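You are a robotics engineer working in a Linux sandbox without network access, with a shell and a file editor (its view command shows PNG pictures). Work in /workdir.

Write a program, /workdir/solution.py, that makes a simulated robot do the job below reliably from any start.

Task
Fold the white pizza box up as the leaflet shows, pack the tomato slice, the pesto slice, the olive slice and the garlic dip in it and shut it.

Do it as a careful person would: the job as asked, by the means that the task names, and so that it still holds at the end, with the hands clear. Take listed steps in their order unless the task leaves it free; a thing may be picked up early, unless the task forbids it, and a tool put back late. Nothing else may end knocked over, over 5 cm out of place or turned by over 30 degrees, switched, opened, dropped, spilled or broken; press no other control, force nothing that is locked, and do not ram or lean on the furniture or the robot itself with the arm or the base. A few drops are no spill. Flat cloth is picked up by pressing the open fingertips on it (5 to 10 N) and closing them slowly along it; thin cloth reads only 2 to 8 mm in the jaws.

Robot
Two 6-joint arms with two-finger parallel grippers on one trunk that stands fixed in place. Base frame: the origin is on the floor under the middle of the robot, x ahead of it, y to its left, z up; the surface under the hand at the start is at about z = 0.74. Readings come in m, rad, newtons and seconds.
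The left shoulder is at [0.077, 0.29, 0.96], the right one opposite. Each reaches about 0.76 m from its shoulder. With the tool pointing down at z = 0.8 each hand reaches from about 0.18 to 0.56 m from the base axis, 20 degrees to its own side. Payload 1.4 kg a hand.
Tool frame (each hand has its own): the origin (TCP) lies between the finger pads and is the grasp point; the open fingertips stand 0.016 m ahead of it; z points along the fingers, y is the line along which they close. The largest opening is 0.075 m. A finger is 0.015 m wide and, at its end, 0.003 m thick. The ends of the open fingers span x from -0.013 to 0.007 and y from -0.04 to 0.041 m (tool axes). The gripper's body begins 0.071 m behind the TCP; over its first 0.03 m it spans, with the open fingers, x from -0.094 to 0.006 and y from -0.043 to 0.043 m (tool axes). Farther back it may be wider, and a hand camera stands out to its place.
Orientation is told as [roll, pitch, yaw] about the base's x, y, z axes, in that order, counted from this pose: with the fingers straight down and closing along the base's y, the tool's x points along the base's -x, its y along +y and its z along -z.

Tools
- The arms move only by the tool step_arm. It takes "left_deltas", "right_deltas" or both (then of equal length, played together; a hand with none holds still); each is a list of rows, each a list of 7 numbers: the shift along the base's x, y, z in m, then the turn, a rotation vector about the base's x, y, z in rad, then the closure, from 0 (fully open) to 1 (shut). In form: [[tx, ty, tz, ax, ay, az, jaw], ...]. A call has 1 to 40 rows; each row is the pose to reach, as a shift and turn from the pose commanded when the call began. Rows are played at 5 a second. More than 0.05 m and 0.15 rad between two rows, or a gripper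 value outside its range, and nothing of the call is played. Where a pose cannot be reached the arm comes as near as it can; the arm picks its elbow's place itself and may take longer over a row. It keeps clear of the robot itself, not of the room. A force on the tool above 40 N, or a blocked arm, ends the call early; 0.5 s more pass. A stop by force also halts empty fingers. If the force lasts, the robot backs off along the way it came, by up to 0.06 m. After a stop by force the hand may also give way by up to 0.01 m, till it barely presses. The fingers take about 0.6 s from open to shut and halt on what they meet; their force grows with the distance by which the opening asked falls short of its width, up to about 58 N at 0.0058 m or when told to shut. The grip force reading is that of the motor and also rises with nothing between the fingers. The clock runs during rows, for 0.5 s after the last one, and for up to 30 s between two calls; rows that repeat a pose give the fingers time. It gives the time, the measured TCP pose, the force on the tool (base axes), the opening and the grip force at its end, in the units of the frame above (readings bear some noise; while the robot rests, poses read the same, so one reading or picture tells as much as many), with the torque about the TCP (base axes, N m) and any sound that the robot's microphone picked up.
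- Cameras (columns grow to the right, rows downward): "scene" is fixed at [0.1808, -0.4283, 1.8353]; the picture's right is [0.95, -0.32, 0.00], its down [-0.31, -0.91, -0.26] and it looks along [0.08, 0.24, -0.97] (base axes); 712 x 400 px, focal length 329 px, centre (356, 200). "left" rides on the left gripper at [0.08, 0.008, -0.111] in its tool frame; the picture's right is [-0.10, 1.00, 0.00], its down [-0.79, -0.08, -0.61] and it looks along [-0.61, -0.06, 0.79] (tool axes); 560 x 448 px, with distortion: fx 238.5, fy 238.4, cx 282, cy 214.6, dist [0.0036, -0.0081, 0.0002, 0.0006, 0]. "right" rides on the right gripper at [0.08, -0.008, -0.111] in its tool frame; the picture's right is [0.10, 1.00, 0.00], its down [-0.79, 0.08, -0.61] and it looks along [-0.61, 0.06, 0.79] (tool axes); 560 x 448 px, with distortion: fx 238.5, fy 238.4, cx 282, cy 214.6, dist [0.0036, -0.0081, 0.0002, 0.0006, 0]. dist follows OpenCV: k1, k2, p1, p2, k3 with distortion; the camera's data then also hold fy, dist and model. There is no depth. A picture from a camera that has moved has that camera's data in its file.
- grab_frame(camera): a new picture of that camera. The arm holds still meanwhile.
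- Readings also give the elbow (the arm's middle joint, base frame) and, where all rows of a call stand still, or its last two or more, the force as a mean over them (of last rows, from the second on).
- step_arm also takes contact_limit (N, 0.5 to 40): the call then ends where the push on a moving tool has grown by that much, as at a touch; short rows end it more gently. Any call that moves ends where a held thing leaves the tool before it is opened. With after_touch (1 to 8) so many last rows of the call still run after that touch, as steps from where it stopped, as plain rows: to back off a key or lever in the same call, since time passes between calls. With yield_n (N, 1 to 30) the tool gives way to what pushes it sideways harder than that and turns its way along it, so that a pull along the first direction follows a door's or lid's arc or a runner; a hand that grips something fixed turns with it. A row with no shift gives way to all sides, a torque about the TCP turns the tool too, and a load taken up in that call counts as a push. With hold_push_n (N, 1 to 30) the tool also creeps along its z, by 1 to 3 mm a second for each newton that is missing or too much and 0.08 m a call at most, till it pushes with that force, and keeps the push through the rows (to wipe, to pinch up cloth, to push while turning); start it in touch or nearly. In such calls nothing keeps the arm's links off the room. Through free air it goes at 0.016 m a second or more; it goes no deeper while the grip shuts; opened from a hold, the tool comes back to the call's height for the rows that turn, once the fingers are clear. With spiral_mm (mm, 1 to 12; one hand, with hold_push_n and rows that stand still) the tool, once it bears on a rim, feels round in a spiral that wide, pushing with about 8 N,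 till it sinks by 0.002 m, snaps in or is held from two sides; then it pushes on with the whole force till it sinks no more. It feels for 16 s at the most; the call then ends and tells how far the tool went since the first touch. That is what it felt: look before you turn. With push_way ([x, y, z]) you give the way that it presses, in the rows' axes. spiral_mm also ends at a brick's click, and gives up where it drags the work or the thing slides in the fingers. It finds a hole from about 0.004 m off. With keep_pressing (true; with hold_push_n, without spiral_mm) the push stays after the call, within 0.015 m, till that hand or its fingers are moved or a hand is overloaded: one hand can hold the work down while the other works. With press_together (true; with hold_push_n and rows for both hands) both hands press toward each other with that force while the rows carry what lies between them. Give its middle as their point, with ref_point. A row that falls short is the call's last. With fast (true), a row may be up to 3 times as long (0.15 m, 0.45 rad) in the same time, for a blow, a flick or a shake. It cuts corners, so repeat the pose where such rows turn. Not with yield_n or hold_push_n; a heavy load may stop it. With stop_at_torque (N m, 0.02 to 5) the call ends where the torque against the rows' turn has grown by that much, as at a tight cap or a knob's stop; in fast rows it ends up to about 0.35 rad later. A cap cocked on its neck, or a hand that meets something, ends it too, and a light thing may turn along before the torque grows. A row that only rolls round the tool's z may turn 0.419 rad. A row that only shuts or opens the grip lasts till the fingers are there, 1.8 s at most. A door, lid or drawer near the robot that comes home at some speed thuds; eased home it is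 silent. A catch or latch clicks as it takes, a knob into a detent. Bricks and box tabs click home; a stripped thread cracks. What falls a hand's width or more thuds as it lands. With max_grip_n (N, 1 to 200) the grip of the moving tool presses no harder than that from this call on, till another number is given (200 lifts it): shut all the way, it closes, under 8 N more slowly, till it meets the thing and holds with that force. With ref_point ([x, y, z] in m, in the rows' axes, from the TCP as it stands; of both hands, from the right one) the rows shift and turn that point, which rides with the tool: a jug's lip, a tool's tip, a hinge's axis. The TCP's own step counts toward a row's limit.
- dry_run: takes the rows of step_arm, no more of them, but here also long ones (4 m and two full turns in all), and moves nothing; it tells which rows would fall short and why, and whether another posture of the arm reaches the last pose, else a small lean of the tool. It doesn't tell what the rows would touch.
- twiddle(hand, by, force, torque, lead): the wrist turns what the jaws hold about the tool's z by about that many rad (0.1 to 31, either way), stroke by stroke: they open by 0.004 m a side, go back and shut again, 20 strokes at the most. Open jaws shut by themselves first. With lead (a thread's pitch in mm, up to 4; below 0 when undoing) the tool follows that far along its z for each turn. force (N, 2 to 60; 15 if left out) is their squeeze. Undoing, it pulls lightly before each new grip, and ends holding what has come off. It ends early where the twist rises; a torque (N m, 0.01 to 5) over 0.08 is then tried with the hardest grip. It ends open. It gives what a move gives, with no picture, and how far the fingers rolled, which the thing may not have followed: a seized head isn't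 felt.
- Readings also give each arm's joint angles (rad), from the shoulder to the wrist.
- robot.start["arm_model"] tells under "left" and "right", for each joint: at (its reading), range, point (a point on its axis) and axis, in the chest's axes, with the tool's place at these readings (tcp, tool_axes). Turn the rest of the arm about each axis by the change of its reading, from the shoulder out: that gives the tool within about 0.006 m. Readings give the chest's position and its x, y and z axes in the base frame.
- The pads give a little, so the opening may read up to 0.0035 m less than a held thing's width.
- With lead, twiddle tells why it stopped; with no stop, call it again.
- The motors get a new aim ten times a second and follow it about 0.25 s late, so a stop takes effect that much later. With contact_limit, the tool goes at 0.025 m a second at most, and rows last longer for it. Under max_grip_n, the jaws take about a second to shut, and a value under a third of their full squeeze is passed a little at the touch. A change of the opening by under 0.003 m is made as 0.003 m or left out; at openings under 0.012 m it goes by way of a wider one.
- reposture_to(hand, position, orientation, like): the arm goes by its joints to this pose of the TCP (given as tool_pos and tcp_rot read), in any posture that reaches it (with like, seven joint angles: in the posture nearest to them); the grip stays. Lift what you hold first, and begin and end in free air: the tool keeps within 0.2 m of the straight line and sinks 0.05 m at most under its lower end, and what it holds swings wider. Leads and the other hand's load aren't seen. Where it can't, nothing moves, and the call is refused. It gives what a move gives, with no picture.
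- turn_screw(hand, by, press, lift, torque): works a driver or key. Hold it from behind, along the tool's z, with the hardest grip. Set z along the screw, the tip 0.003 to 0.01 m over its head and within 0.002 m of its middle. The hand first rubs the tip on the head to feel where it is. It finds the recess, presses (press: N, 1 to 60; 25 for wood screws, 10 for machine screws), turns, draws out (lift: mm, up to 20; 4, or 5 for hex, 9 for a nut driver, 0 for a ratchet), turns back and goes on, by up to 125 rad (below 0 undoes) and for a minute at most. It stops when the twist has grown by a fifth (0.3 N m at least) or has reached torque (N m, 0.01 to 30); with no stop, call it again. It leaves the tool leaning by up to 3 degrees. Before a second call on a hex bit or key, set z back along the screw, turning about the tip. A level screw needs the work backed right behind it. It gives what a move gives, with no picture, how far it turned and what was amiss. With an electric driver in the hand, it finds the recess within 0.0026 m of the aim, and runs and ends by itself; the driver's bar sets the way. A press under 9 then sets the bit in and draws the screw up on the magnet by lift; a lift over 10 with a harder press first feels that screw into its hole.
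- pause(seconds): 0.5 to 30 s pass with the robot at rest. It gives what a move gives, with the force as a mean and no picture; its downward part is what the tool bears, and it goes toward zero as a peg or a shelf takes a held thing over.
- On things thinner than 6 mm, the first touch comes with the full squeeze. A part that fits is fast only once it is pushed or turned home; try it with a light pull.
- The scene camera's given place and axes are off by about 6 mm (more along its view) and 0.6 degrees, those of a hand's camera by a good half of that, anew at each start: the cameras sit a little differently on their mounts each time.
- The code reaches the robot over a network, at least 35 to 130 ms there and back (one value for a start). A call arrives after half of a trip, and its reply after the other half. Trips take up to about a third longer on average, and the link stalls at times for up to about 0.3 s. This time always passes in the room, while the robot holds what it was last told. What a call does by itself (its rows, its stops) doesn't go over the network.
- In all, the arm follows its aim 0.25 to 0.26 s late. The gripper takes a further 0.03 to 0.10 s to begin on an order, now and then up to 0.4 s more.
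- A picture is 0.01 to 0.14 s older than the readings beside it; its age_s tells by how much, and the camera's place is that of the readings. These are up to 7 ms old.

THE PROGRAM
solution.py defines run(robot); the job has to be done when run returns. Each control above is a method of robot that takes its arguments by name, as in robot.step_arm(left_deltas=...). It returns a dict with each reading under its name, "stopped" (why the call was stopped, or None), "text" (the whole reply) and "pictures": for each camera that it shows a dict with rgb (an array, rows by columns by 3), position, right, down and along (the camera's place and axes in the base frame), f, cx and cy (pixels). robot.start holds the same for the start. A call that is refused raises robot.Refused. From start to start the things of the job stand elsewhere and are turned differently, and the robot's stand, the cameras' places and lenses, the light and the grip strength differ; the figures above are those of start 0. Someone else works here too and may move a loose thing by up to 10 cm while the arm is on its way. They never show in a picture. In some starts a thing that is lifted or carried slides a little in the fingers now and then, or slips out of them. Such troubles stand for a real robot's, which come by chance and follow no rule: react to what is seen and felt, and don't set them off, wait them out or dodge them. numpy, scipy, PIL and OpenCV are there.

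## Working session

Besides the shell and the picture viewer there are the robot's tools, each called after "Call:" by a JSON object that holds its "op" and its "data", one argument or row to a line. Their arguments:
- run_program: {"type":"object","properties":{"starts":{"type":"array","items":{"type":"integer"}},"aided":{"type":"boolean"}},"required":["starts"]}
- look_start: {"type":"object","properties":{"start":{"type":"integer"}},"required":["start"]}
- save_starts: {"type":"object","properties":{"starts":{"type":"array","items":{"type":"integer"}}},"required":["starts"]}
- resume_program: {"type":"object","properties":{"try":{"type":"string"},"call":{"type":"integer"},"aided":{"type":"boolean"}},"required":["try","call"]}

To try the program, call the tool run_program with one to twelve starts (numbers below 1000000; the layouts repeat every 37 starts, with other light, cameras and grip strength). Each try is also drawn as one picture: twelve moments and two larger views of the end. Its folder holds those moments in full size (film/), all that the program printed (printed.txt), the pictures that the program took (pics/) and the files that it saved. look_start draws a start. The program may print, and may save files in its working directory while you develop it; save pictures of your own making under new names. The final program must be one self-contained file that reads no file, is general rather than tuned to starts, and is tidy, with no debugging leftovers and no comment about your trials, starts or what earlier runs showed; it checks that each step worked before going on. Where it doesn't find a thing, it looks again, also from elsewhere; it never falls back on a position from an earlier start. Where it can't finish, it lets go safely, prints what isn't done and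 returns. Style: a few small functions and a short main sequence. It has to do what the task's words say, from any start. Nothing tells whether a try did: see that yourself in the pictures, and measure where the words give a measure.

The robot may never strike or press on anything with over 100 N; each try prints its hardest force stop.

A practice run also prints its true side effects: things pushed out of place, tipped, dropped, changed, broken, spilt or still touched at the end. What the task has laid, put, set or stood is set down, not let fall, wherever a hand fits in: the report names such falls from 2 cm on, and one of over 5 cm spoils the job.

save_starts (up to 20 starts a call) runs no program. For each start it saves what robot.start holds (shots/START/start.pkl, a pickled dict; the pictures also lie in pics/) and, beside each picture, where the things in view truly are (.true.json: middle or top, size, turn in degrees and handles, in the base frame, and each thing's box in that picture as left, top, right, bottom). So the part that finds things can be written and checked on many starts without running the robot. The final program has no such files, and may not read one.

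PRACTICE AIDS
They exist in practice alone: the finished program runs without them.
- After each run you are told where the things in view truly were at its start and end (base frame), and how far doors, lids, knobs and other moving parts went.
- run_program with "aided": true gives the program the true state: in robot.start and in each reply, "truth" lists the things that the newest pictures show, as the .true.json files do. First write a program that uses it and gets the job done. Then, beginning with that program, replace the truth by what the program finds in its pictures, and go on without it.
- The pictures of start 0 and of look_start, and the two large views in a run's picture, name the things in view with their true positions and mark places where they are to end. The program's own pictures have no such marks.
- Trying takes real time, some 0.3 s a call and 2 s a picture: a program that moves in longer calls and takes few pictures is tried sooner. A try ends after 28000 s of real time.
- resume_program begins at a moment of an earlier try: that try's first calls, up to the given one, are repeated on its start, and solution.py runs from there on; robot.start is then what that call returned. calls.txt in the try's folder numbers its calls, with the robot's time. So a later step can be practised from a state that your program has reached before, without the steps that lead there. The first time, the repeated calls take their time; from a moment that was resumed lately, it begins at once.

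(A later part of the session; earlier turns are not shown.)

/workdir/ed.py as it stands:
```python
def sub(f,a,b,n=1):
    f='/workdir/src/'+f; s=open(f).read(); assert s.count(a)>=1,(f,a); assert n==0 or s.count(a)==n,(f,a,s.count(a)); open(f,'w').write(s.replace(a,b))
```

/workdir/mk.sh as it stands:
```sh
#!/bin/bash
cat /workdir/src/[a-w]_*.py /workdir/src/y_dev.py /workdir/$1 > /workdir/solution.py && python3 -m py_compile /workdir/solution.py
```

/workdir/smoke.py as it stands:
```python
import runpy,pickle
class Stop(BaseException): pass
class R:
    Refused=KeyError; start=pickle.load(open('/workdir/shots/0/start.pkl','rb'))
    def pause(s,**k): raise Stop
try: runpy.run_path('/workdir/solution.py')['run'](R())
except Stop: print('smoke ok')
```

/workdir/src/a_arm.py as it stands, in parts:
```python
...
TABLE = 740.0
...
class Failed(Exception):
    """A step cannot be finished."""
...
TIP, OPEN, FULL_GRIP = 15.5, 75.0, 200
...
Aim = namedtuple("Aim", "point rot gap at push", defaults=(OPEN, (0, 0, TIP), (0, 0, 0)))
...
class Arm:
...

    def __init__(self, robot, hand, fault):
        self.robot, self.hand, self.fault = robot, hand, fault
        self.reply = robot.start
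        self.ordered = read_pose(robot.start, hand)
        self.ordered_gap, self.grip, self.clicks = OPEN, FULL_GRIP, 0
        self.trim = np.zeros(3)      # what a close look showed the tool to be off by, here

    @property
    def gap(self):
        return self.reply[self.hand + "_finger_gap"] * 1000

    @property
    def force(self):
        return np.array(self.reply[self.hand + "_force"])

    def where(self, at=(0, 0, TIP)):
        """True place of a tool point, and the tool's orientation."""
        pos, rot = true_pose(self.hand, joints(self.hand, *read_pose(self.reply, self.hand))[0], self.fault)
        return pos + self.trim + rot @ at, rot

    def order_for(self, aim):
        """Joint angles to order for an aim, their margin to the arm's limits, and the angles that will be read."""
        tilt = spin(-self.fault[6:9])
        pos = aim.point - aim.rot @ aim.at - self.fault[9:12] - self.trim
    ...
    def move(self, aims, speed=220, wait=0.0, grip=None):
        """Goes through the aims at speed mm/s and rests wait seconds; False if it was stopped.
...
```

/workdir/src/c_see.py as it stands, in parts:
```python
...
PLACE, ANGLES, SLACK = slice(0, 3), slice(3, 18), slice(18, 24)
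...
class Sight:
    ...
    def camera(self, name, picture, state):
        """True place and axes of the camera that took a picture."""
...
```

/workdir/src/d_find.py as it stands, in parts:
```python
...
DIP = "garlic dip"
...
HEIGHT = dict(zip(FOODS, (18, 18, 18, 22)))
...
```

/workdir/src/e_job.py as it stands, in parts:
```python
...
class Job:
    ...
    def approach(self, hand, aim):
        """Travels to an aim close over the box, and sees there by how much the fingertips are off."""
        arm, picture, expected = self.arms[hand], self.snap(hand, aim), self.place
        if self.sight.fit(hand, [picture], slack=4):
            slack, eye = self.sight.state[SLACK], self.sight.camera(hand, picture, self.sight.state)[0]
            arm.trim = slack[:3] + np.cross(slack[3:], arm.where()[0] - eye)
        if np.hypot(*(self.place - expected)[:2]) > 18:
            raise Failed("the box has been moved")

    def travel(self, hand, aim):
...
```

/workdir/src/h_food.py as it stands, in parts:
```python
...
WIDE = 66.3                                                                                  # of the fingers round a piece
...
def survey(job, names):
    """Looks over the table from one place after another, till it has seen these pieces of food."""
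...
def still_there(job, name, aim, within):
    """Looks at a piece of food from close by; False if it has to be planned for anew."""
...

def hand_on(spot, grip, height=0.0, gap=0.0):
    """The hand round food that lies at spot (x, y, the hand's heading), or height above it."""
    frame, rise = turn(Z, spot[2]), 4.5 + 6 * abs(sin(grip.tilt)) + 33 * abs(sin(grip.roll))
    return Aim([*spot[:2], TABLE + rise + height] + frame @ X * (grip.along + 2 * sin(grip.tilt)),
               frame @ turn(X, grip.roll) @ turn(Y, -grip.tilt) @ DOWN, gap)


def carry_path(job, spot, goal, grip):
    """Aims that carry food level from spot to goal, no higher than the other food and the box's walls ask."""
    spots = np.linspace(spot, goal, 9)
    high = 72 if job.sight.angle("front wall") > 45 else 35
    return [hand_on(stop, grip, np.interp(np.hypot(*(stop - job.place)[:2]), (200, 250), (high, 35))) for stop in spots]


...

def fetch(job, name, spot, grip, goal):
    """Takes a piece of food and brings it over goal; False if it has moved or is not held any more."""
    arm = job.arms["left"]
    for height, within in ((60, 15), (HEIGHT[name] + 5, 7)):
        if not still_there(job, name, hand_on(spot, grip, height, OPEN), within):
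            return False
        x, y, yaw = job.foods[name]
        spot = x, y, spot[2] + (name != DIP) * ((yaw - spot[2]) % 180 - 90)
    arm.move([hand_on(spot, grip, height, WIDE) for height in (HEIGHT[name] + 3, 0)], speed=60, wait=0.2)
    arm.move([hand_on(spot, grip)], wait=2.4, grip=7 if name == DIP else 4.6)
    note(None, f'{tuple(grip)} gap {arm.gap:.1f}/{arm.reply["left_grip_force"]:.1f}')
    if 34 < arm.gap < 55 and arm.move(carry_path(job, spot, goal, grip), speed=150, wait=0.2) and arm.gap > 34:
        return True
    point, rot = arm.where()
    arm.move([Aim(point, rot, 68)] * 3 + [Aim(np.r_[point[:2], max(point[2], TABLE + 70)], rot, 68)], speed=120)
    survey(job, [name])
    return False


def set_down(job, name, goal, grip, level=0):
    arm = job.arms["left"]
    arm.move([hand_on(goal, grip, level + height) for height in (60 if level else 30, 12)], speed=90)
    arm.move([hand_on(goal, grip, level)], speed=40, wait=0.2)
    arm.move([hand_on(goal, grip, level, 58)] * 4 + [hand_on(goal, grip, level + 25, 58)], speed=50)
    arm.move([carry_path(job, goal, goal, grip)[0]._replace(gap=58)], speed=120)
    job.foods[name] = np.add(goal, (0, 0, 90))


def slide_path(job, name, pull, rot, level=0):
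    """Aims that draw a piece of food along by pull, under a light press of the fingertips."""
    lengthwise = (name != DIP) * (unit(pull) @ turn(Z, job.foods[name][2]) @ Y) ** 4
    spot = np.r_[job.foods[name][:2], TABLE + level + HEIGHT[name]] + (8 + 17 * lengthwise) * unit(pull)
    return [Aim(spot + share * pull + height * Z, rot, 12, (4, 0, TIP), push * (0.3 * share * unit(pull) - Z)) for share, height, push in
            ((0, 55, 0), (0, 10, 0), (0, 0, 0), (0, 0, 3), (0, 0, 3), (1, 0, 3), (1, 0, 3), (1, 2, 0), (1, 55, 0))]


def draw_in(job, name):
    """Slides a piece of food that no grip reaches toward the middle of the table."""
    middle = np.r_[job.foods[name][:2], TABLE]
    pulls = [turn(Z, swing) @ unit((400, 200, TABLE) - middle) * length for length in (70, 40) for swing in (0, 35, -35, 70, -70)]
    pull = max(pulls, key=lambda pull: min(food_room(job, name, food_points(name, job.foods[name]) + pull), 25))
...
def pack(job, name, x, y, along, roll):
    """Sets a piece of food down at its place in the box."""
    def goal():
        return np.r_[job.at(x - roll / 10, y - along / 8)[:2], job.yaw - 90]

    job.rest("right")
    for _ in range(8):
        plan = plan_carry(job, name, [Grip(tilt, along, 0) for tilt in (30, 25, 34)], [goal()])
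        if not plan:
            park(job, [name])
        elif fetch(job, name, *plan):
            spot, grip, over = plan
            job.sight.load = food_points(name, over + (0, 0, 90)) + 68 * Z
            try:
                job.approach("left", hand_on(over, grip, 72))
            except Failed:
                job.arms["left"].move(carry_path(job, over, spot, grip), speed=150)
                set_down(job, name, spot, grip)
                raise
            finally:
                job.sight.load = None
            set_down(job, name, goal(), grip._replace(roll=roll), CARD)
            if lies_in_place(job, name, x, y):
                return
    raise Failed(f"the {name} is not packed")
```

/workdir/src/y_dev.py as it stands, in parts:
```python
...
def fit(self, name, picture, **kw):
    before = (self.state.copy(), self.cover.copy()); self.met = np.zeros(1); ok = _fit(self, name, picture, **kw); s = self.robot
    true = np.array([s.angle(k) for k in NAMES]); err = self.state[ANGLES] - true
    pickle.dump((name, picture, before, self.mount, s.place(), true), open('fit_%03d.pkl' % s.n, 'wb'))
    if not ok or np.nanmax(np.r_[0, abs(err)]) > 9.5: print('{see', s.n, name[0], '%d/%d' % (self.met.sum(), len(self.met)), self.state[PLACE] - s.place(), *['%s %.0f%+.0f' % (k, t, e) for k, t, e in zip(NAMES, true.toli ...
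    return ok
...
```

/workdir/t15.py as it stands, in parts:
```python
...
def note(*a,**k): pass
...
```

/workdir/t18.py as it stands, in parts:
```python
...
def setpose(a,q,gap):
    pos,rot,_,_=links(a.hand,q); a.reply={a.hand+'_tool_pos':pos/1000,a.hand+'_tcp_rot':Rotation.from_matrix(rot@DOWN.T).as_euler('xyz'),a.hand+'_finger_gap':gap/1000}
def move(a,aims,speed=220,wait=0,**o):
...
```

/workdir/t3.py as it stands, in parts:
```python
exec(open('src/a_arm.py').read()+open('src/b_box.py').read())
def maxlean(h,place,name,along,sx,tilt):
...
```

```bash
cd /workdir && for s in 14 18 19; do echo "### $s"; grep -v "^====" runs/078_start$s/printed.txt | sed -E 's/[a-z]{3} [-0-9.]+ moved \[[^]]*\] err \[[^]]*\] //g; s/\[! [0-9]+ +([0-9]+) \(left hand\): LEFT\]/L\1/g; s/ +/ /g; s/w50 //g' | cut -c1-500; done
```

```text
### 14
(15, 0, 0) gap 43.3/3.5
(15, 0, 0) gap 50.1/10.3
(42, 0, 0) gap 41.7/4.5
L19 slid [-62.8 -31. 0. ] [-63.9 -42.7 1. ] | g12/0 F0,0,-2 box434,-385,-5 
slid [-46.3 -52.5 0. ] [-47.4 -58.7 1. ] | g12/0 F1,1,-1 box434,-385,-5 
(15, 0, 0) gap 43.2/3.5
tom L1 -24 G 43.5/3.4 ¦ H 43.5/2.9 ¦ up 43.5/2.9 t0 z81 ¦ down 43.5/2.5 ¦ off 57.4/0.0 t0 z9 ¦ 
oli P -24 G 43.0/3.7 ¦ H 43.0/4.0 ¦ up 42.9/3.5 t0 z79 ¦ down 42.9/3.2 ¦ off 57.9/0.1 t0 z9 ¦ 
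pes same -24 G 43.5/3.3 ¦ H 43.5/3.1 ¦ up 40.5/6.2 t11 z71 ¦ down 40.6/6.6 ¦ off 57.6/0.1 t0 z9 ¦ 
tom L1 -24 G 42.6/3.9 ¦ H 42.6/3.9 ¦ up 42.6/4.0 t0 z79 ¦ down 42.6/4.0 ¦ off 57.6/0.0 t0 z9 ¦ 
oli P -24 G 43.3/3.5 ¦ H 43.3/2.9 ¦ up 43.3/3.0 t0 z77 ¦ down 43.3/3.3 ¦ off 58.3/0.1 t0 z9 ¦ 
pes same -24 G 43.0/3.3 ¦ H 43.0/3.0 ¦ up 43.0/3.4 t0 z79 ¦ down 43.0/3.2 ¦ off 58.0/0.1 t0 z9 ¦ 
tom L1 -44 G 43.3/2.7 ¦ H 43.3/3.3 ¦ up 43.3/2.5 t3 z78 ¦ down 43.3/3.1 ¦ off 58.3/0.0 t0 z9 ¦ 
oli P -44 G 40.4/6.3 ¦ H 40.4/6.4 ¦ up 40.4/6.7 t0 z79 ¦ down 40.4/7.0 ¦ off 58.3/0.0 t0 z9 ¦ 
pes same -44 G 43.0/4.4 ¦ H 43.0/3.4 ¦ up 43.0/3.0 t0 z79 ¦ down 43.0/4.2 ¦ off 58.0/0.0 t0 z9 ¦ 
tom L1 -44 G 40.5/6.6 ¦ H 33.1/11.1 ¦ up 30.7/6.9 t8 z72 ¦ down 32.3/5.2 ¦ off 58.3/0.0 t0 z9 ¦ 
oli P -44 G 42.8/4.2 ¦ H 42.8/3.7 ¦ up 42.8/4.0 t7 z70 ¦ down 42.8/4.2 ¦ off 57.8/0.0 t0 z9 ¦ 
pes same -44 G 43.0/2.8 ¦ H 43.0/2.9 ¦ up 43.0/3.0 t35 z48 ¦ down 43.0/3.8 ¦ off 58.0/0.1 t0 z9 ¦ 
tom L1 -44 G 32.7/5.3 ¦ H 32.7/5.0 ¦ up 32.7/4.8 t1 z80 ¦ down 32.5/4.5 ¦ off 57.8/0.1 t0 z9 ¦ 
oli P -44 G 42.3/4.0 ¦ H 42.3/4.1 ¦ up 42.3/3.9 t0 z80 ¦ down 42.3/4.2 ¦ off 58.3/0.1 t0 z9 ¦ 
pes same -44 G 43.7/2.8 ¦ H 43.7/2.8 ¦ up 43.8/3.1 t25 z59 ¦ down 36.2/6.7 ¦ off 58.0/0.0 t0 z9 ¦ 
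### 18
(-15, 15, 0) gap 42.6/3.5
(0, 0, 0) gap 40.1/6.3
(15, 0, 0) gap 43.5/3.0
(15, 0, 0) gap 50.2/7.0
tom L1 -24 G 39.9/6.0 ¦ H 34.2/18.9 ¦ up 29.2/6.6 t2 z79 ¦ down 29.8/5.9 ¦ off 58.0/0.0 t0 z9 ¦ 
oli P -24 G 43.3/3.9 ¦ H 43.3/3.1 ¦ up 43.3/2.6 t0 z79 ¦ down 43.3/3.3 ¦ off 58.4/0.1 t0 z9 ¦ 
pes same -24 G 41.8/5.0 ¦ H 41.8/4.5 ¦ up 41.8/5.0 t0 z78 ¦ down 41.8/4.7 ¦ off 57.8/0.1 t0 z9 ¦ 
tom L1 -24 G 30.7/5.3 ¦ H 30.7/5.5 ¦ up 30.4/4.2 t3 z77 ¦ down 30.4/4.8 ¦ off 58.6/0.0 t0 z9 ¦ 
oli P -24 G 43.9/2.6 ¦ H 43.9/2.2 ¦ up 43.9/2.9 t0 z79 ¦ down 43.9/2.6 ¦ off 57.8/0.1 t0 z9 ¦ 
pes same -24 G 43.0/3.6 ¦ H 43.0/3.5 ¦ up 43.0/3.4 t0 z78 ¦ down 43.0/3.7 ¦ off 58.2/0.0 t0 z9 ¦ 
tom L1 -44 G 30.9/4.9 ¦ H 27.9/6.9 ¦ up 28.1/6.0 t3 z78 ¦ down 28.1/6.1 ¦ off 58.2/0.1 t0 z9 ¦ 
oli P -44 G 43.5/2.5 ¦ H 43.5/3.2 ¦ up 43.5/3.0 t0 z80 ¦ down 43.5/2.8 ¦ off 58.6/0.0 t0 z9 ¦ 
pes same -44 G 43.5/3.0 ¦ H 43.5/2.9 ¦ up 43.5/3.1 t7 z75 ¦ down 43.5/3.6 ¦ off 58.4/0.1 t0 z9 ¦ 
tom L1 -44 G 29.4/5.0 ¦ H 29.4/5.2 ¦ up 29.2/3.7 t8 z72 ¦ down 29.2/3.8 ¦ off 58.2/0.1 t0 z9 ¦ 
oli P -44 G 41.8/5.3 ¦ H 41.8/4.8 ¦ up 41.8/4.3 t0 z80 ¦ down 41.8/5.4 ¦ off 57.8/0.1 t0 z9 ¦ 
pes same -44 G 40.3/6.8 ¦ H 40.3/6.9 ¦ up 40.3/6.5 t0 z80 ¦ down 40.3/6.4 ¦ off 58.4/0.1 t0 z9 ¦ 
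tom L1 -44 G 29.4/5.0 ¦ H 29.4/4.3 ¦ up 29.2/3.4 t6 z70 ¦ down 29.2/4.1 ¦ off 58.2/0.1 t0 z9 ¦ 
oli P -44 G 43.3/3.0 ¦ H 43.3/3.2 ¦ up 43.3/3.3 t2 z77 ¦ down 43.3/3.1 ¦ off 58.4/0.2 t0 z9 ¦ 
pes same -44 G 43.3/3.0 ¦ H 43.3/3.6 ¦ up 43.3/3.3 t7 z71 ¦ down 43.5/3.1 ¦ off 58.4/0.1 t0 z9 ¦ 
### 19
(15, 0, 0) gap 50.2/7.1
slid [-19.3 -67.3 0. ] [-12.7 -64.6 -1. ] | g12/0 F5,-1,-1 box459,-80,-24 
slid [-62.4 -31.7 0. ] [-56.1 -33.2 1. ] | g12/0 F0,-1,-1 box447,-89,-23 
(15, 0, 0) gap 42.4/4.0
(42, 0, 0) gap 41.9/5.2
tom L1 -24 G 42.7/3.5 ¦ H 42.7/3.6 ¦ up 42.7/3.6 t0 z78 ¦ down 42.7/3.7 ¦ off 57.7/0.0 t0 z9 ¦ 
oli P -24 G 43.1/3.3 ¦ H 43.1/3.7 ¦ up 43.1/3.3 t2 z77 ¦ down 43.1/3.4 ¦ off 58.1/0.0 t0 z9 ¦ 
pes same -24 G 43.5/2.8 ¦ H 43.5/3.3 ¦ up 43.5/2.5 t0 z81 ¦ down 43.5/2.7 ¦ off 58.5/0.0 t0 z9 ¦ 
tom L1 -24 G 43.3/3.2 ¦ H 43.3/3.8 ¦ up 43.3/3.0 t0 z78 ¦ down 43.3/3.4 ¦ off 58.3/0.0 t0 z9 ¦ 
oli P -24 G 42.4/4.5 ¦ H 42.4/4.8 ¦ up 42.3/4.2 t0 z78 ¦ down 42.3/4.5 ¦ off 58.3/0.1 t0 z9 ¦ 
pes same -24 G 41.7/4.9 ¦ H 41.7/4.8 ¦ up 41.7/4.7 t0 z80 ¦ down 41.7/5.3 ¦ off 57.7/0.0 t0 z9 ¦ 
tom L1 -44 G 43.8/2.8 ¦ H 43.8/3.2 ¦ up 43.8/2.7 t2 z76 ¦ down 43.8/2.9 ¦ off 57.8/0.0 t0 z9 ¦ 
oli P -44 G 41.7/5.0 ¦ H 41.7/4.8 ¦ up 41.7/4.3 t0 z80 ¦ down 41.7/4.6 ¦ off 57.7/0.2 t0 z9 ¦ 
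pes same -44 G 41.7/4.9 ¦ H 41.7/4.9 ¦ up 41.7/4.4 t0 z79 ¦ down 41.7/5.5 ¦ off 57.7/0.1 t0 z9 ¦ 
none
oli P -44 G 42.2/4.3 ¦ H 42.2/4.1 ¦ up 42.2/4.6 t0 z78 ¦ down 42.2/4.0 ¦ off 58.2/0.0 t0 z9 ¦ 
pes same -44 G 43.2/3.3 ¦ H 43.2/3.7 ¦ up 43.2/3.4 t0 z80 ¦ down 43.2/3.0 ¦ off 58.2/0.1 t0 z9 ¦ 
none
oli P -44 G 43.3/3.6 ¦ H 43.3/3.4 ¦ up 43.3/3.5 t4 z75 ¦ down 43.3/3.6 ¦ off 58.3/0.1 t0 z9 ¦ 
pes same -44 G 43.4/3.4 ¦ H 43.4/3.5 ¦ up 43.4/3.5 t1 z78 ¦ down 43.4/3.4 ¦ off 58.4/0.0 t0 z9 ¦ 
```

```bash
cd /workdir && python3 - <<'E'
from ed import sub
s=open('src/h_food.py').read()
i=s.index('def fetch('); j=s.index('def slide_path')
s=s[:i]+'''def fetch(job, name, spot, grip, goal):
    """Takes a piece of food and brings it over goal; False if it has moved or is not held any more."""
    arm = job.arms["left"]
    for height, within in ((60, 15), (HEIGHT[name] + 5, 7)):
        if not still_there(job, name, hand_on(spot, grip, height), within):
            return False
        x, y, yaw = job.foods[name]
        spot = x, y, spot[2] + (name != DIP) * ((yaw - spot[2]) % 180 - 90)
    arm.move([hand_on(spot, grip, height, WIDE) for height in (HEIGHT[name] + 3, 0)], speed=60, wait=0.2)
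    arm.move([hand_on(spot, grip, 0, 0)], wait=2.4, grip=7 if name == DIP else 4.6)
    note(None, f'{tuple(grip)} gap {arm.gap:.1f}/{arm.squeeze:.1f}')
    arm.keep_gap()
    if 30 < arm.gap < 55 and arm.move(carry_path(job, spot, goal, grip), speed=150, wait=0.2) and arm.squeeze > 1:
        return True
    back_off(job)
    survey(job, [name])
    return False


def back_off(job):
    """Opens the left hand where it is, and lifts it clear of the food and the walls."""
    point, rot = job.arms["left"].where()
    job.arms["left"].move([Aim(point, rot, 58)] * 3 + [Aim(np.r_[point[:2], max(point[2], TABLE + 75)], rot, 58)], speed=90)


def set_down(job, name, goal, grip, level=0):
    """Lowers the food onto goal; beside a wall it comes in slanting, from the middle of the box."""
    arm = job.arms["left"]
    entry = goal + job.way(-0.4 * grip.roll, 0.8 * abs(grip.roll))
    way = [(entry, level + 60), (goal, level + 24)] if level else [(goal, 30)]
    if (arm.move([hand_on(spot, grip, height, arm.ordered_gap) for spot, height in [*way, (goal, level + 12)]], speed=90)
            and arm.move([hand_on(goal, grip, level, arm.ordered_gap)], speed=40, wait=0.2)):
        note(None, f'down {arm.gap:.1f}/{arm.squeeze:.1f}', end=' ')
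        arm.move([hand_on(goal, grip, level, 58)] * 4 + [hand_on(goal, grip, level + 25, 58)], speed=50)
        arm.move([carry_path(job, goal, goal, grip)[0]], speed=120)
    else:
        back_off(job)
    job.foods[name] = np.add(goal, (0, 0, 90))


'''+s[j:]
open('src/h_food.py','w').write(s)
sub('h_food.py','height=0.0, gap=0.0','height=0.0, gap=OPEN')
sub('h_food.py','''    return [hand_on(stop, grip, np.interp(np.hypot(*(stop - job.place)[:2]), (200, 250), (high, 35))) for stop in spots]''',
'''    heights = np.interp(np.hypot(*(spots - job.place)[:, :2].T), (200, 250), (high, 35))
    return [hand_on(stop, grip, height, job.arms["left"].ordered_gap) for stop, height in zip(spots, heights)]''')
sub('h_food.py','job.approach("left", hand_on(over, grip, 72))','job.approach("left", carry_path(job, over, over, grip)[0])')
sub('a_arm.py','''    def where(self''','''    @property
    def squeeze(self):
        return self.reply[self.hand + "_grip_force"]

    def keep_gap(self):
        """From now on the fingers stay where they are: under a limit on the force they would creep into a soft thing."""
        self.ordered_gap = self.gap - self.squeeze / 10

    def where(self''')
E
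grep -n "approach(" src/*.py | cut -c1-160; sed -n 1,12p t7.py | cut -c1-200; python3 t15.py 4 2>&1 | cut -c1-230 | grep -c . ; python3 t15.py 3 2>&1 | grep "SLIDE\|FAIL\|Error\|way" | cut -c1-260
```

```text
src/e_job.py:88:    def approach(self, hand, aim):
src/f_fold.py:57:    job.approach("right", pinch_aims(name, grasp, job.place)(anchor, start, OPEN, rise + 20))
src/f_fold.py:106:    job.approach("right", pinch_aims(name, grasp, job.place)(37, 0, OPEN, 70))
src/f_fold.py:150:        job.approach("right", aim(rot, 0, 70))
src/g_two.py:21:    job.approach(hand, aim(85, 0, rot)._replace(gap=OPEN))
src/g_two.py:48:    job.approach(hand, first._replace(point=first.point + 8 * Z, gap=OPEN))
src/g_two.py:112:        job.approach("left", Aim(job.at(0, edge + 25, 75), rot))
src/g_two.py:118:        job.approach("left", scoop[0])
src/h_food.py:227:                job.approach("left", carry_path(job, over, over, grip)[0])
import glob,pickle
exec(''.join(open(f).read() for f in sorted(glob.glob('src/[a-w]_*.py'))))
def fake(place,**ang):
    job=Job.__new__(Job); job.sight=Sight(None); job.arms={}
    for h in HANDS:
        a=job.arms[h]=Arm.__new__(Arm); a.hand,a.fault,a.trim=h,job.sight.state[FAULT[h]],np.zeros(3)
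    job.sight.state[PLACE]=place
    for k,v in ang.items(): job.sight.state[3+NAMES.index(k.replace('_',' '))]=v
    return job
if __name__=='__main__':
  for name,lean in (('near side',57),('far side',57),('near wing',40),('far wing',40),('flap',40),('wall top',44)):
    print(name)
10
AttributeError: 'FA' object has no attribute 'ordered_gap'
```

```bash
cd /workdir && sed -i 's/a.hand,a.fault,a.trim=h,job.sight.state\[FAULT\[h\]\],np.zeros(3)/a.hand,a.fault,a.trim,a.ordered_gap=h,job.sight.state[FAULT[h]],np.zeros(3),75/' t7.py; grep -H -B1 -A2 "r 0/1 \[28\|r 0/1 \[15" runs/07[1-4]_*/printed.txt | cut -c1-420; python3 t15.py 3 2>&1 | grep "SLIDE\|FAIL\|Error\|way" | cut -c1-260
```

```text
runs/074_start14/printed.txt-   seek right 56/149 -> 80/158 [14.8  7.3 -0. ]
runs/074_start14/printed.txt:{see 238 r 0/1 [28.2 15.2  1. ] near side 74-18} near side 56 (0, 1, 0) lev 5.0 gap 65/69 top 153 is 150 -> 88 | 89 g75/0 F-1,2,0 box391,-379,-8 
runs/074_start14/printed.txt-== creasenearsi call 249 t 658
runs/074_start14/printed.txt-shifted [386.9 -96.2   2.7] | g75/0 F1,0,0 box378,-105,2 
--
runs/074_start8/printed.txt-   seek right 106/458 -> 165/433 [42.5  1.   1.6]
runs/074_start8/printed.txt:{see 176 r 0/1 [15.9  8.9  2.5] near side 73-21} {see 178 r 57/146 [15.9  8.7  2.4] near side 73-21} {see 186 r 283/486 [9.  4.1 0.9] near side 72-21} drag [-37.9  -3.9   0. ] level 1.0 [ 399.  -166.9   10.9] | g74/0 F-2,-2,0 box390,-171,10 
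runs/074_start8/printed.txt-{see 188 r 60/132 [8.9 4.  0.9] near side 72-21} near side 52 (0, -1, 0) lev -0.7 gap 64/69 top 153 is 142 -> 83 | 84 g75/0 F-2,-1,0 box393,-170,10 
runs/074_start8/printed.txt-== creasenearsi call 199 t 531
```

```bash
cd /workdir && python3 - <<'E'
from ed import sub
sub('e_job.py','''        if self.sight.fit(hand, [picture], slack=4):
            slack, eye = self.sight.state[SLACK], self.sight.camera(hand, picture, self.sight.state)[0]
            arm.trim = slack[:3] + np.cross(slack[3:], arm.where()[0] - eye)
        if np.hypot(*(self.place - expected)[:2]) > 18:
            raise Failed("the box has been moved")
''','''        if not self.sight.fit(hand, [picture], slack=4) or np.hypot(*(self.place - expected)[:2]) > 18:
            raise Failed("the box has been moved")
        slack, eye = self.sight.state[SLACK], self.sight.camera(hand, picture, self.sight.state)[0]
        arm.trim = slack[:3] + np.cross(slack[3:], arm.where()[0] - eye)
''')
E
tail -8 t15.py | cut -c1-250; time python3 t15.py 2 2>&1 | tail -45 | cut -c1-220
```

```text
        for k,v in dict(far_side=89,near_side=89,front_wall=90,wall_top=88,inner_wall=92,far_front_ear=90,near_front_ear=90,far_back_ear=88,near_back_ear=88,back_wall=21,far_wing=87,near_wing=87,flap=80).items(): job.sight.state[3+NAMES.index(k.repla
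        for n,(x,y,al,ro) in zip([DIP,*SLICES],PLACES):
            for _ in range(5):
                if plan_carry(job,n,[Grip(t,al,0) for t in (30,25,34)],[np.r_[job.at(x,y)[:2],job.yaw-90]]): del job.foods[n]; break
                park(job,[n])
            else: log.append('FAILPACK '+n)
    except Failed as e: log.append('FAIL %s'%e)
    if int(sys.argv[1])==1 or any('FAIL' in l or ' -0.' in l for l in log) or len(log)>9: print(s,*log,'%.0fs'%(time.time()-t0))
real	0m24.109s
user	0m24.235s
sys	0m0.053s
```

```bash
cd /workdir && python3 t15.py 1 2>&1 | cut -c1-200; time python3 t15.py 14 2>&1 | tail -45 | cut -c1-330
```

```text
0 oli>478,252 SLIDE tom left 0.10 tom>556,252 | SLIDE pes left 0.33 pes(-15, 0, 0)>322,252 2s
1 oli>400,252 tom(-15, 0, 0)>322,252 | 0s
2 tom(0, 15, 0)>556,252 pes>322,252 gar>400,252 oli>478,252 | 0s
3 pes>478,252 oli>322,252 tom>400,252 | 0s
4 gar>478,252 oli(30, 0, 0)>556,252 pes>322,252 tom>400,252 | 0s
5 gar>322,252 | SLIDE oli left 0.32 1s
6 oli>478,252 tom>556,252 | pes(-15, 0, 0)>322,252 0s
7 pes>322,252 tom>400,252 oli(30, 0, 0)>478,252 gar>556,252 | 0s
8 oli>556,252 pes>322,252 | 0s
9 oli(42, 0, 0)>556,252 pes>322,252 gar>400,252 tom>478,252 | 0s
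10 oli>478,252 pes>322,252 tom>400,252 gar(42, 0, 0)>556,252 | 0s
11 pes>556,252 gar(30, 0, 0)>322,252 tom>400,252 oli>478,252 | 0s
12 pes>322,252 oli>400,252 gar>478,252 tom>556,252 | 0s
13 oli(42, 0, 0)>478,252 pes>322,252 tom>400,252 | 0s
14 tom>322,252 gar>400,252 pes(42, 0, 0)>478,252 SLIDE oli left 0.19 SLIDE oli left 0.20 oli>556,252 | 2s
15 gar>400,252 pes>478,252 oli>556,252 | tom(-15, 0, 0)>322,252 0s
16 tom>478,252 oli(30, 0, 0)>556,252 | 0s
17 oli>478,252 tom(0, 0, 0)>556,252 pes(0, 0, 0)>322,252 gar>400,252 | 0s
18 pes(-15, 15, 0)>478,252 tom(0, 0, 0)>556,252 oli>322,252 gar>400,252 | 0s
19 gar>322,252 SLIDE oli left 0.19 SLIDE oli left 0.15 pes>400,252 oli(42, 0, 0)>460,330 | 2s
real	2m4.119s
user	2m4.146s
sys	0m0.054s
```

```bash
cd /workdir && sed -i "s|a.hand+'_finger_gap':gap/1000}|a.hand+'_finger_gap':gap/1000,a.hand+'_grip_force':4}|" t18.py && python3 t18.py '(2,14,19)' 2 2>&1 | cut -c1-200 | tail -12; ./mk.sh x0.py && python3 smoke.py
```

```text
2 shut_lid 17s; 14 shut_lid 19s; 19 shut_lid 19s; 
fold_front_earnear apart 20 fold_ear<fold_front_ear:1135 box [379. -92.   3.] tip [-56.  64.  35.] q [-48.  32. 113.  12. -17.  37.]
shut_lid apart 32 travel<rest:849 box [391. -88.   5.] tip [-65. 425. 200.] q [  5.   2. 109.  71.   2.   7.]
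smoke ok
```

Call:
{"op": "run_program", "data": {
  "starts": [8,19,14,18,46,15,0,50,42,43,47,54],
  "aided": true
}}

```text
start 8: the program ran to its end; ended at 1545 s after 580 calls; force stops 1, the hardest at 40 N; side effects: none; picture: runs/079_start8/film.png
truly, at the start (base frame, m): white pizza box middle [0.399, -0.154, 0.741], turned -171.0 degrees; tomato slice middle [0.366, 0.359, 0.749], turned 42.0 degrees; white pizza box inside top [0.399, -0.156, 0.743], turned -171.0 degrees; pesto slice middle [0.314, 0.171, 0.749], turned 22.0 degrees; olive slice middle [0.558, 0.223, 0.749], turned 63.0 degrees; garlic dip middle [0.426, 0.245, 0.751], turned -50.0 degrees; white pizza box right front ear middle [0.263, -0.052, 0.741], turned to -0.0 degrees (shut 90.0, open 0.0); white pizza box front wall middle [0.38, -0.032, 0.741], turned to -0.0 degrees (shut 90.0, open 0.0); white pizza box wall top middle [0.375, -0.003, 0.741], turned to -0.0 degrees (shut 90.0, open 0.0); white pizza box right side middle [0.282, -0.173, 0.741], turned to 0.0 degrees (shut 90.0, open 0.0); white pizza box inner wall middle [0.371, 0.026, 0.741], turned to -0.0 degrees (shut 90.0, open 0.0); white pizza box left front ear middle [0.497, -0.015, 0.741], turned to -0.0 degrees (shut 90.0, open 0.0); white pizza box left side middle [0.516, -0.136, 0.741], turned to 0.0 degrees (shut 90.0, open 0.0); white pizza box right back ear middle [0.302, -0.294, 0.741], turned to 0.0 degrees (shut 90.0, open 0.0); white pizza box back wall middle [0.418, -0.276, 0.741], turned to -0.0 degrees (shut 90.0, open 0.0); white pizza box left back ear middle [0.535, -0.257, 0.741], turned to 0.0 degrees (shut 90.0, open 0.0)
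truly, at the end (base frame, m): white pizza box middle [0.377, -0.093, 0.741], turned -177.0 degrees; tomato slice middle [0.432, -0.117, 0.752], turned 5.0 degrees; white pizza box inside top [0.377, -0.095, 0.743], turned -177.0 degrees; pesto slice middle [0.325, -0.125, 0.752], turned 3.0 degrees; olive slice middle [0.377, -0.072, 0.752], turned 3.0 degrees; garlic dip middle [0.381, -0.163, 0.754], turned -76.0 degrees; white pizza box right back ear middle [0.319, -0.19, 0.768], turned to 89.5 degrees (shut 90.0, open 0.0); white pizza box back wall middle [0.382, -0.191, 0.768], turned to 87.5 degrees (shut 90.0, open 0.0); white pizza box left back ear middle [0.444, -0.184, 0.768], turned to 89.5 degrees (shut 90.0, open 0.0); white pizza box right lid wing middle [0.289, -0.101, 0.775], turned to 88.0 degrees (shut 90.0, open 0.0); white pizza box lid middle [0.377, -0.1, 0.796], turned to 91.4 degrees (shut 90.0, open 0.0); white pizza box right side middle [0.285, -0.098, 0.768], turned to 89.6 degrees (shut 90.0, open 0.0); white pizza box wall top middle [0.372, 0.0, 0.795], turned to 78.5 degrees (shut 90.0, open 0.0); white pizza box right front ear middle [0.31, -0.003, 0.768], turned to 89.6 degrees (shut 90.0, open 0.0); white pizza box front wall middle [0.372, 0.003, 0.768], turned to 89.6 degrees (shut 90.0, open 0.0); white pizza box inner wall middle [0.372, -0.004, 0.77], turned to 100.6 degrees (shut 90.0, open 0.0)
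truly, parts that move: white pizza box right front ear turns from 90 (shut) to 0 (open) degrees: -0 at the start, -15.3 to 142.1 on the way, 89.6 at the end; white pizza box front wall turns from 90 (shut) to 0 (open) degrees: -0 at the start, -0.2 to 90.5 on the way, 89.6 at the end; white pizza box wall top turns from 90 (shut) to 0 (open) degrees: -0 at the start, -0.1 to 80.3 on the way, 78.5 at the end; white pizza box right side turns from 90 (shut) to 0 (open) degrees: 0 at the start, 0 to 143.4 on the way, 89.6 at the end; white pizza box inner wall turns from 90 (shut) to 0 (open) degrees: -0 at the start, -0.1 to 124.3 on the way, 100.6 at the end; white pizza box left front ear turns from 90 (shut) to 0 (open) degrees: -0 at the start, -23.4 to 150.6 on the way, 89.6 at the end; white pizza box left side turns from 90 (shut) to 0 (open) degrees: 0 at the start, 0 to 145.7 on the way, 89.6 at the end; white pizza box right back ear turns from 90 (shut) to 0 (open) degrees: 0 at the start, -15.8 to 147.5 on the way, 89.5 at the end
==============================================================================================================================================================================================================================================================================================================================================================================================================================================================================================================================================================================================================================================================================================================================================================================================================================================================================================================================================================================================================================================================================================================================================================================================================================================================================================================================================================================================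=====================================================================================================================================================================================================================================================================================================================================================================================================================================================================================================================================================================================================================================================================================================================================================================================================================================================================================================================================================================================================================================================================================================================================================================================================

start 19: the program ran to its end; ended at 1433 s after 562 calls; force stops 1, the hardest at 40 N; side effects: none; picture: runs/079_start19/film.png
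truly, at the start (base frame, m): white pizza box middle [0.459, -0.08, 0.741], turned 156.0 degrees; tomato slice middle [0.55, 0.249, 0.749], turned 10.0 degrees; white pizza box inside top [0.458, -0.081, 0.743], turned 156.0 degrees; pesto slice middle [0.442, 0.277, 0.749], turned 25.0 degrees; olive slice middle [0.696, 0.218, 0.749], turned -58.0 degrees; garlic dip middle [0.402, 0.161, 0.751], turned 90.0 degrees; white pizza box right side middle [0.351, -0.031, 0.741], turned to 0.0 degrees (shut 90.0, open 0.0); white pizza box right back ear middle [0.301, -0.143, 0.741], turned to 0.0 degrees (shut 90.0, open 0.0); white pizza box back wall middle [0.409, -0.192, 0.741], turned to -0.0 degrees (shut 90.0, open 0.0); white pizza box right front ear middle [0.402, 0.081, 0.741], turned to -0.0 degrees (shut 90.0, open 0.0); white pizza box right lid wing middle [0.26, -0.259, 0.741], turned to 0.0 degrees (shut 90.0, open 0.0); white pizza box front wall middle [0.51, 0.033, 0.741], turned to -0.0 degrees (shut 90.0, open 0.0); white pizza box lid middle [0.36, -0.3, 0.741], turned to 0.0 degrees (shut 90.0, open 0.0); white pizza box wall top middle [0.522, 0.06, 0.741], turned to -0.0 degrees (shut 90.0, open 0.0); white pizza box left side middle [0.567, -0.128, 0.741], turned to 0.0 degrees (shut 90.0, open 0.0); white pizza box left back ear middle [0.517, -0.24, 0.741], turned to 0.0 degrees (shut 90.0, open 0.0)
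truly, at the end (base frame, m): white pizza box middle [0.383, -0.091, 0.741], turned 179.0 degrees; tomato slice middle [0.438, -0.118, 0.752], turned -1.0 degrees; white pizza box inside top [0.383, -0.093, 0.743], turned 179.0 degrees; pesto slice middle [0.328, -0.118, 0.752], turned 0.0 degrees; olive slice middle [0.383, -0.07, 0.752], turned 179.0 degrees; garlic dip middle [0.38, -0.161, 0.754], turned 43.0 degrees; white pizza box right back ear middle [0.319, -0.183, 0.768], turned to 89.4 degrees (shut 90.0, open 0.0); white pizza box back wall middle [0.382, -0.189, 0.768], turned to 87.5 degrees (shut 90.0, open 0.0); white pizza box left back ear middle [0.444, -0.186, 0.768], turned to 89.5 degrees (shut 90.0, open 0.0); white pizza box lid middle [0.383, -0.098, 0.796], turned to 91.5 degrees (shut 90.0, open 0.0); white pizza box right lid wing middle [0.296, -0.093, 0.775], turned to 89.1 degrees (shut 90.0, open 0.0); white pizza box right side middle [0.291, -0.089, 0.768], turned to 89.5 degrees (shut 90.0, open 0.0); white pizza box wall top middle [0.385, 0.002, 0.795], turned to 88.1 degrees (shut 90.0, open 0.0); white pizza box right front ear middle [0.322, 0.003, 0.768], turned to 89.6 degrees (shut 90.0, open 0.0); white pizza box front wall middle [0.385, 0.006, 0.768], turned to 89.5 degrees (shut 90.0, open 0.0); white pizza box inner wall middle [0.385, -0.001, 0.769], turned to 91.1 degrees (shut 90.0, open 0.0)
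truly, parts that move: white pizza box right side turns from 90 (shut) to 0 (open) degrees: 0 at the start, 0 to 146.5 on the way, 89.5 at the end; white pizza box right back ear turns from 90 (shut) to 0 (open) degrees: 0 at the start, -24 to 146.3 on the way, 89.4 at the end; white pizza box back wall turns from 90 (shut) to 0 (open) degrees: -0 at the start, -0.2 to 87.5 on the way, 87.5 at the end; white pizza box right front ear turns from 90 (shut) to 0 (open) degrees: -0 at the start, -23.7 to 145 on the way, 89.6 at the end; white pizza box right lid wing turns from 90 (shut) to 0 (open) degrees: 0 at the start, 0 to 150.2 on the way, 89.1 at the end; white pizza box front wall turns from 90 (shut) to 0 (open) degrees: -0 at the start, -0.2 to 90.5 on the way, 89.5 at the end; white pizza box lid turns from 90 (shut) to 0 (open) degrees: 0 at the start, -1.7 to 91.7 on the way, 91.5 at the end; white pizza box wall top turns from 90 (shut) to 0 (open) degrees: -0 at the start, -0 to 96 on the way, 88.1 at the end
==================================================================================================================================================================================================================================================================================================================================================================================================================================================================================================================================================================================================================================================================================================================================================================================================================================================================================================================================================================================================================================================================================================================================================================================================================================================================================================================================================================================================================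=================================================================================================================================================================================================================================================================================================================================================================================================================================================================================================================================================================================================================================================================================================================================================================================================================================================================================================================================================================================================================================================================================================================================================================================

start 14: the program ran to its end; ended at 1854 s after 703 calls; force stops 0; side effects: order slice3 broken; picture: runs/079_start14/film.png
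truly, at the start (base frame, m): white pizza box middle [0.434, -0.385, 0.741], turned 175.0 degrees; tomato slice middle [0.358, 0.06, 0.749], turned -32.0 degrees; white pizza box inside top [0.433, -0.386, 0.743], turned 175.0 degrees; pesto slice middle [0.589, -0.084, 0.749], turned -131.0 degrees; olive slice middle [0.629, 0.153, 0.749], turned -18.0 degrees; garlic dip middle [0.379, -0.059, 0.751], turned 125.0 degrees; white pizza box right front ear middle [0.328, -0.252, 0.741], turned to -0.0 degrees (shut 90.0, open 0.0); white pizza box front wall middle [0.445, -0.262, 0.741], turned to -0.0 degrees (shut 90.0, open 0.0); white pizza box right side middle [0.316, -0.374, 0.741], turned to 0.0 degrees (shut 90.0, open 0.0); white pizza box wall top middle [0.448, -0.232, 0.741], turned to -0.0 degrees (shut 90.0, open 0.0); white pizza box inner wall middle [0.451, -0.203, 0.741], turned to -0.0 degrees (shut 90.0, open 0.0); white pizza box left front ear middle [0.563, -0.274, 0.741], turned to -0.0 degrees (shut 90.0, open 0.0); white pizza box right back ear middle [0.304, -0.496, 0.741], turned to 0.0 degrees (shut 90.0, open 0.0); white pizza box left side middle [0.551, -0.396, 0.741], turned to 0.0 degrees (shut 90.0, open 0.0); white pizza box back wall middle [0.422, -0.507, 0.741], turned to -0.0 degrees (shut 90.0, open 0.0); white pizza box left back ear middle [0.539, -0.518, 0.741], turned to 0.0 degrees (shut 90.0, open 0.0)
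truly, at the end (base frame, m): white pizza box middle [0.378, -0.103, 0.741], turned -179.0 degrees; tomato slice middle [0.433, -0.125, 0.752], turned 2.0 degrees; white pizza box inside top [0.378, -0.105, 0.743], turned -179.0 degrees; pesto slice middle [0.324, -0.129, 0.752], turned -178.0 degrees; olive slice middle [0.38, -0.079, 0.752], turned 2.0 degrees; garlic dip middle [0.378, -0.172, 0.754], turned 78.0 degrees; white pizza box right back ear middle [0.318, -0.198, 0.768], turned to 89.5 degrees (shut 90.0, open 0.0); white pizza box back wall middle [0.38, -0.201, 0.768], turned to 87.6 degrees (shut 90.0, open 0.0); white pizza box left back ear middle [0.442, -0.195, 0.768], turned to 89.5 degrees (shut 90.0, open 0.0); white pizza box right lid wing middle [0.291, -0.108, 0.774], turned to 90.7 degrees (shut 90.0, open 0.0); white pizza box lid middle [0.378, -0.11, 0.795], turned to 92.0 degrees (shut 90.0, open 0.0); white pizza box right side middle [0.286, -0.105, 0.768], turned to 89.5 degrees (shut 90.0, open 0.0); white pizza box wall top middle [0.376, -0.009, 0.795], turned to 85.8 degrees (shut 90.0, open 0.0); white pizza box right front ear middle [0.313, -0.011, 0.768], turned to 89.6 degrees (shut 90.0, open 0.0); white pizza box front wall middle [0.376, -0.006, 0.768], turned to 89.5 degrees (shut 90.0, open 0.0); white pizza box inner wall middle [0.376, -0.013, 0.769], turned to 93.4 degrees (shut 90.0, open 0.0)
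truly, parts that move: white pizza box right front ear turns from 90 (shut) to 0 (open) degrees: -0 at the start, -34 to 143.3 on the way, 89.6 at the end; white pizza box front wall turns from 90 (shut) to 0 (open) degrees: -0 at the start, -0.1 to 90.6 on the way, 89.5 at the end; white pizza box right side turns from 90 (shut) to 0 (open) degrees: 0 at the start, 0 to 149.8 on the way, 89.5 at the end; white pizza box wall top turns from 90 (shut) to 0 (open) degrees: -0 at the start, -0 to 86.9 on the way, 85.8 at the end; white pizza box inner wall turns from 90 (shut) to 0 (open) degrees: -0 at the start, -0 to 123.3 on the way, 93.4 at the end; white pizza box left front ear turns from 90 (shut) to 0 (open) degrees: -0 at the start, -9 to 144.8 on the way, 89.6 at the end; white pizza box right back ear turns from 90 (shut) to 0 (open) degrees: 0 at the start, -34.4 to 148.1 on the way, 89.5 at the end; white pizza box left side turns from 90 (shut) to 0 (open) degrees: 0 at the start, 0 to 140.4 on the way, 89.5 at the end
========================================================================================================================================================================================================================================================================================================================================================================================================================================================================================================================================================================================================================================================================================================================================================================================================================================================================================================================================================================================================================================================================================================================================================================================================================================================================================================================================================================================================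===========================================================================================================================================================================================================================================================================================================================================================================================================================================================================================================================================================================================================================================================================================================================================================================================================================================================================================================================================================================================================================================================================================================================================================================================

start 18: the program ran to its end; ended at 1585 s after 642 calls; force stops 0; side effects: none; picture: runs/079_start18/film.png
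truly, at the start (base frame, m): white pizza box middle [0.377, -0.317, 0.741], turned -161.0 degrees; tomato slice middle [0.291, 0.06, 0.749], turned -95.0 degrees; white pizza box inside top [0.377, -0.318, 0.743], turned -161.0 degrees; pesto slice middle [0.245, 0.135, 0.749], turned -89.0 degrees; olive slice middle [0.355, 0.252, 0.749], turned -110.0 degrees; garlic dip middle [0.491, -0.005, 0.751], turned -28.0 degrees; white pizza box front wall middle [0.337, -0.2, 0.741], turned to -0.0 degrees (shut 90.0, open 0.0); white pizza box wall top middle [0.328, -0.171, 0.741], turned to -0.0 degrees (shut 90.0, open 0.0); white pizza box right front ear middle [0.226, -0.238, 0.741], turned to -0.0 degrees (shut 90.0, open 0.0); white pizza box inner wall middle [0.319, -0.144, 0.741], turned to -0.0 degrees (shut 90.0, open 0.0); white pizza box right side middle [0.264, -0.354, 0.741], turned to 0.0 degrees (shut 90.0, open 0.0); white pizza box left front ear middle [0.449, -0.163, 0.741], turned to -0.0 degrees (shut 90.0, open 0.0); white pizza box left side middle [0.489, -0.279, 0.741], turned to 0.0 degrees (shut 90.0, open 0.0); white pizza box back wall middle [0.416, -0.434, 0.741], turned to -0.0 degrees (shut 90.0, open 0.0); white pizza box right back ear middle [0.304, -0.47, 0.741], turned to 0.0 degrees (shut 90.0, open 0.0); white pizza box left back ear middle [0.527, -0.395, 0.741], turned to 0.0 degrees (shut 90.0, open 0.0)
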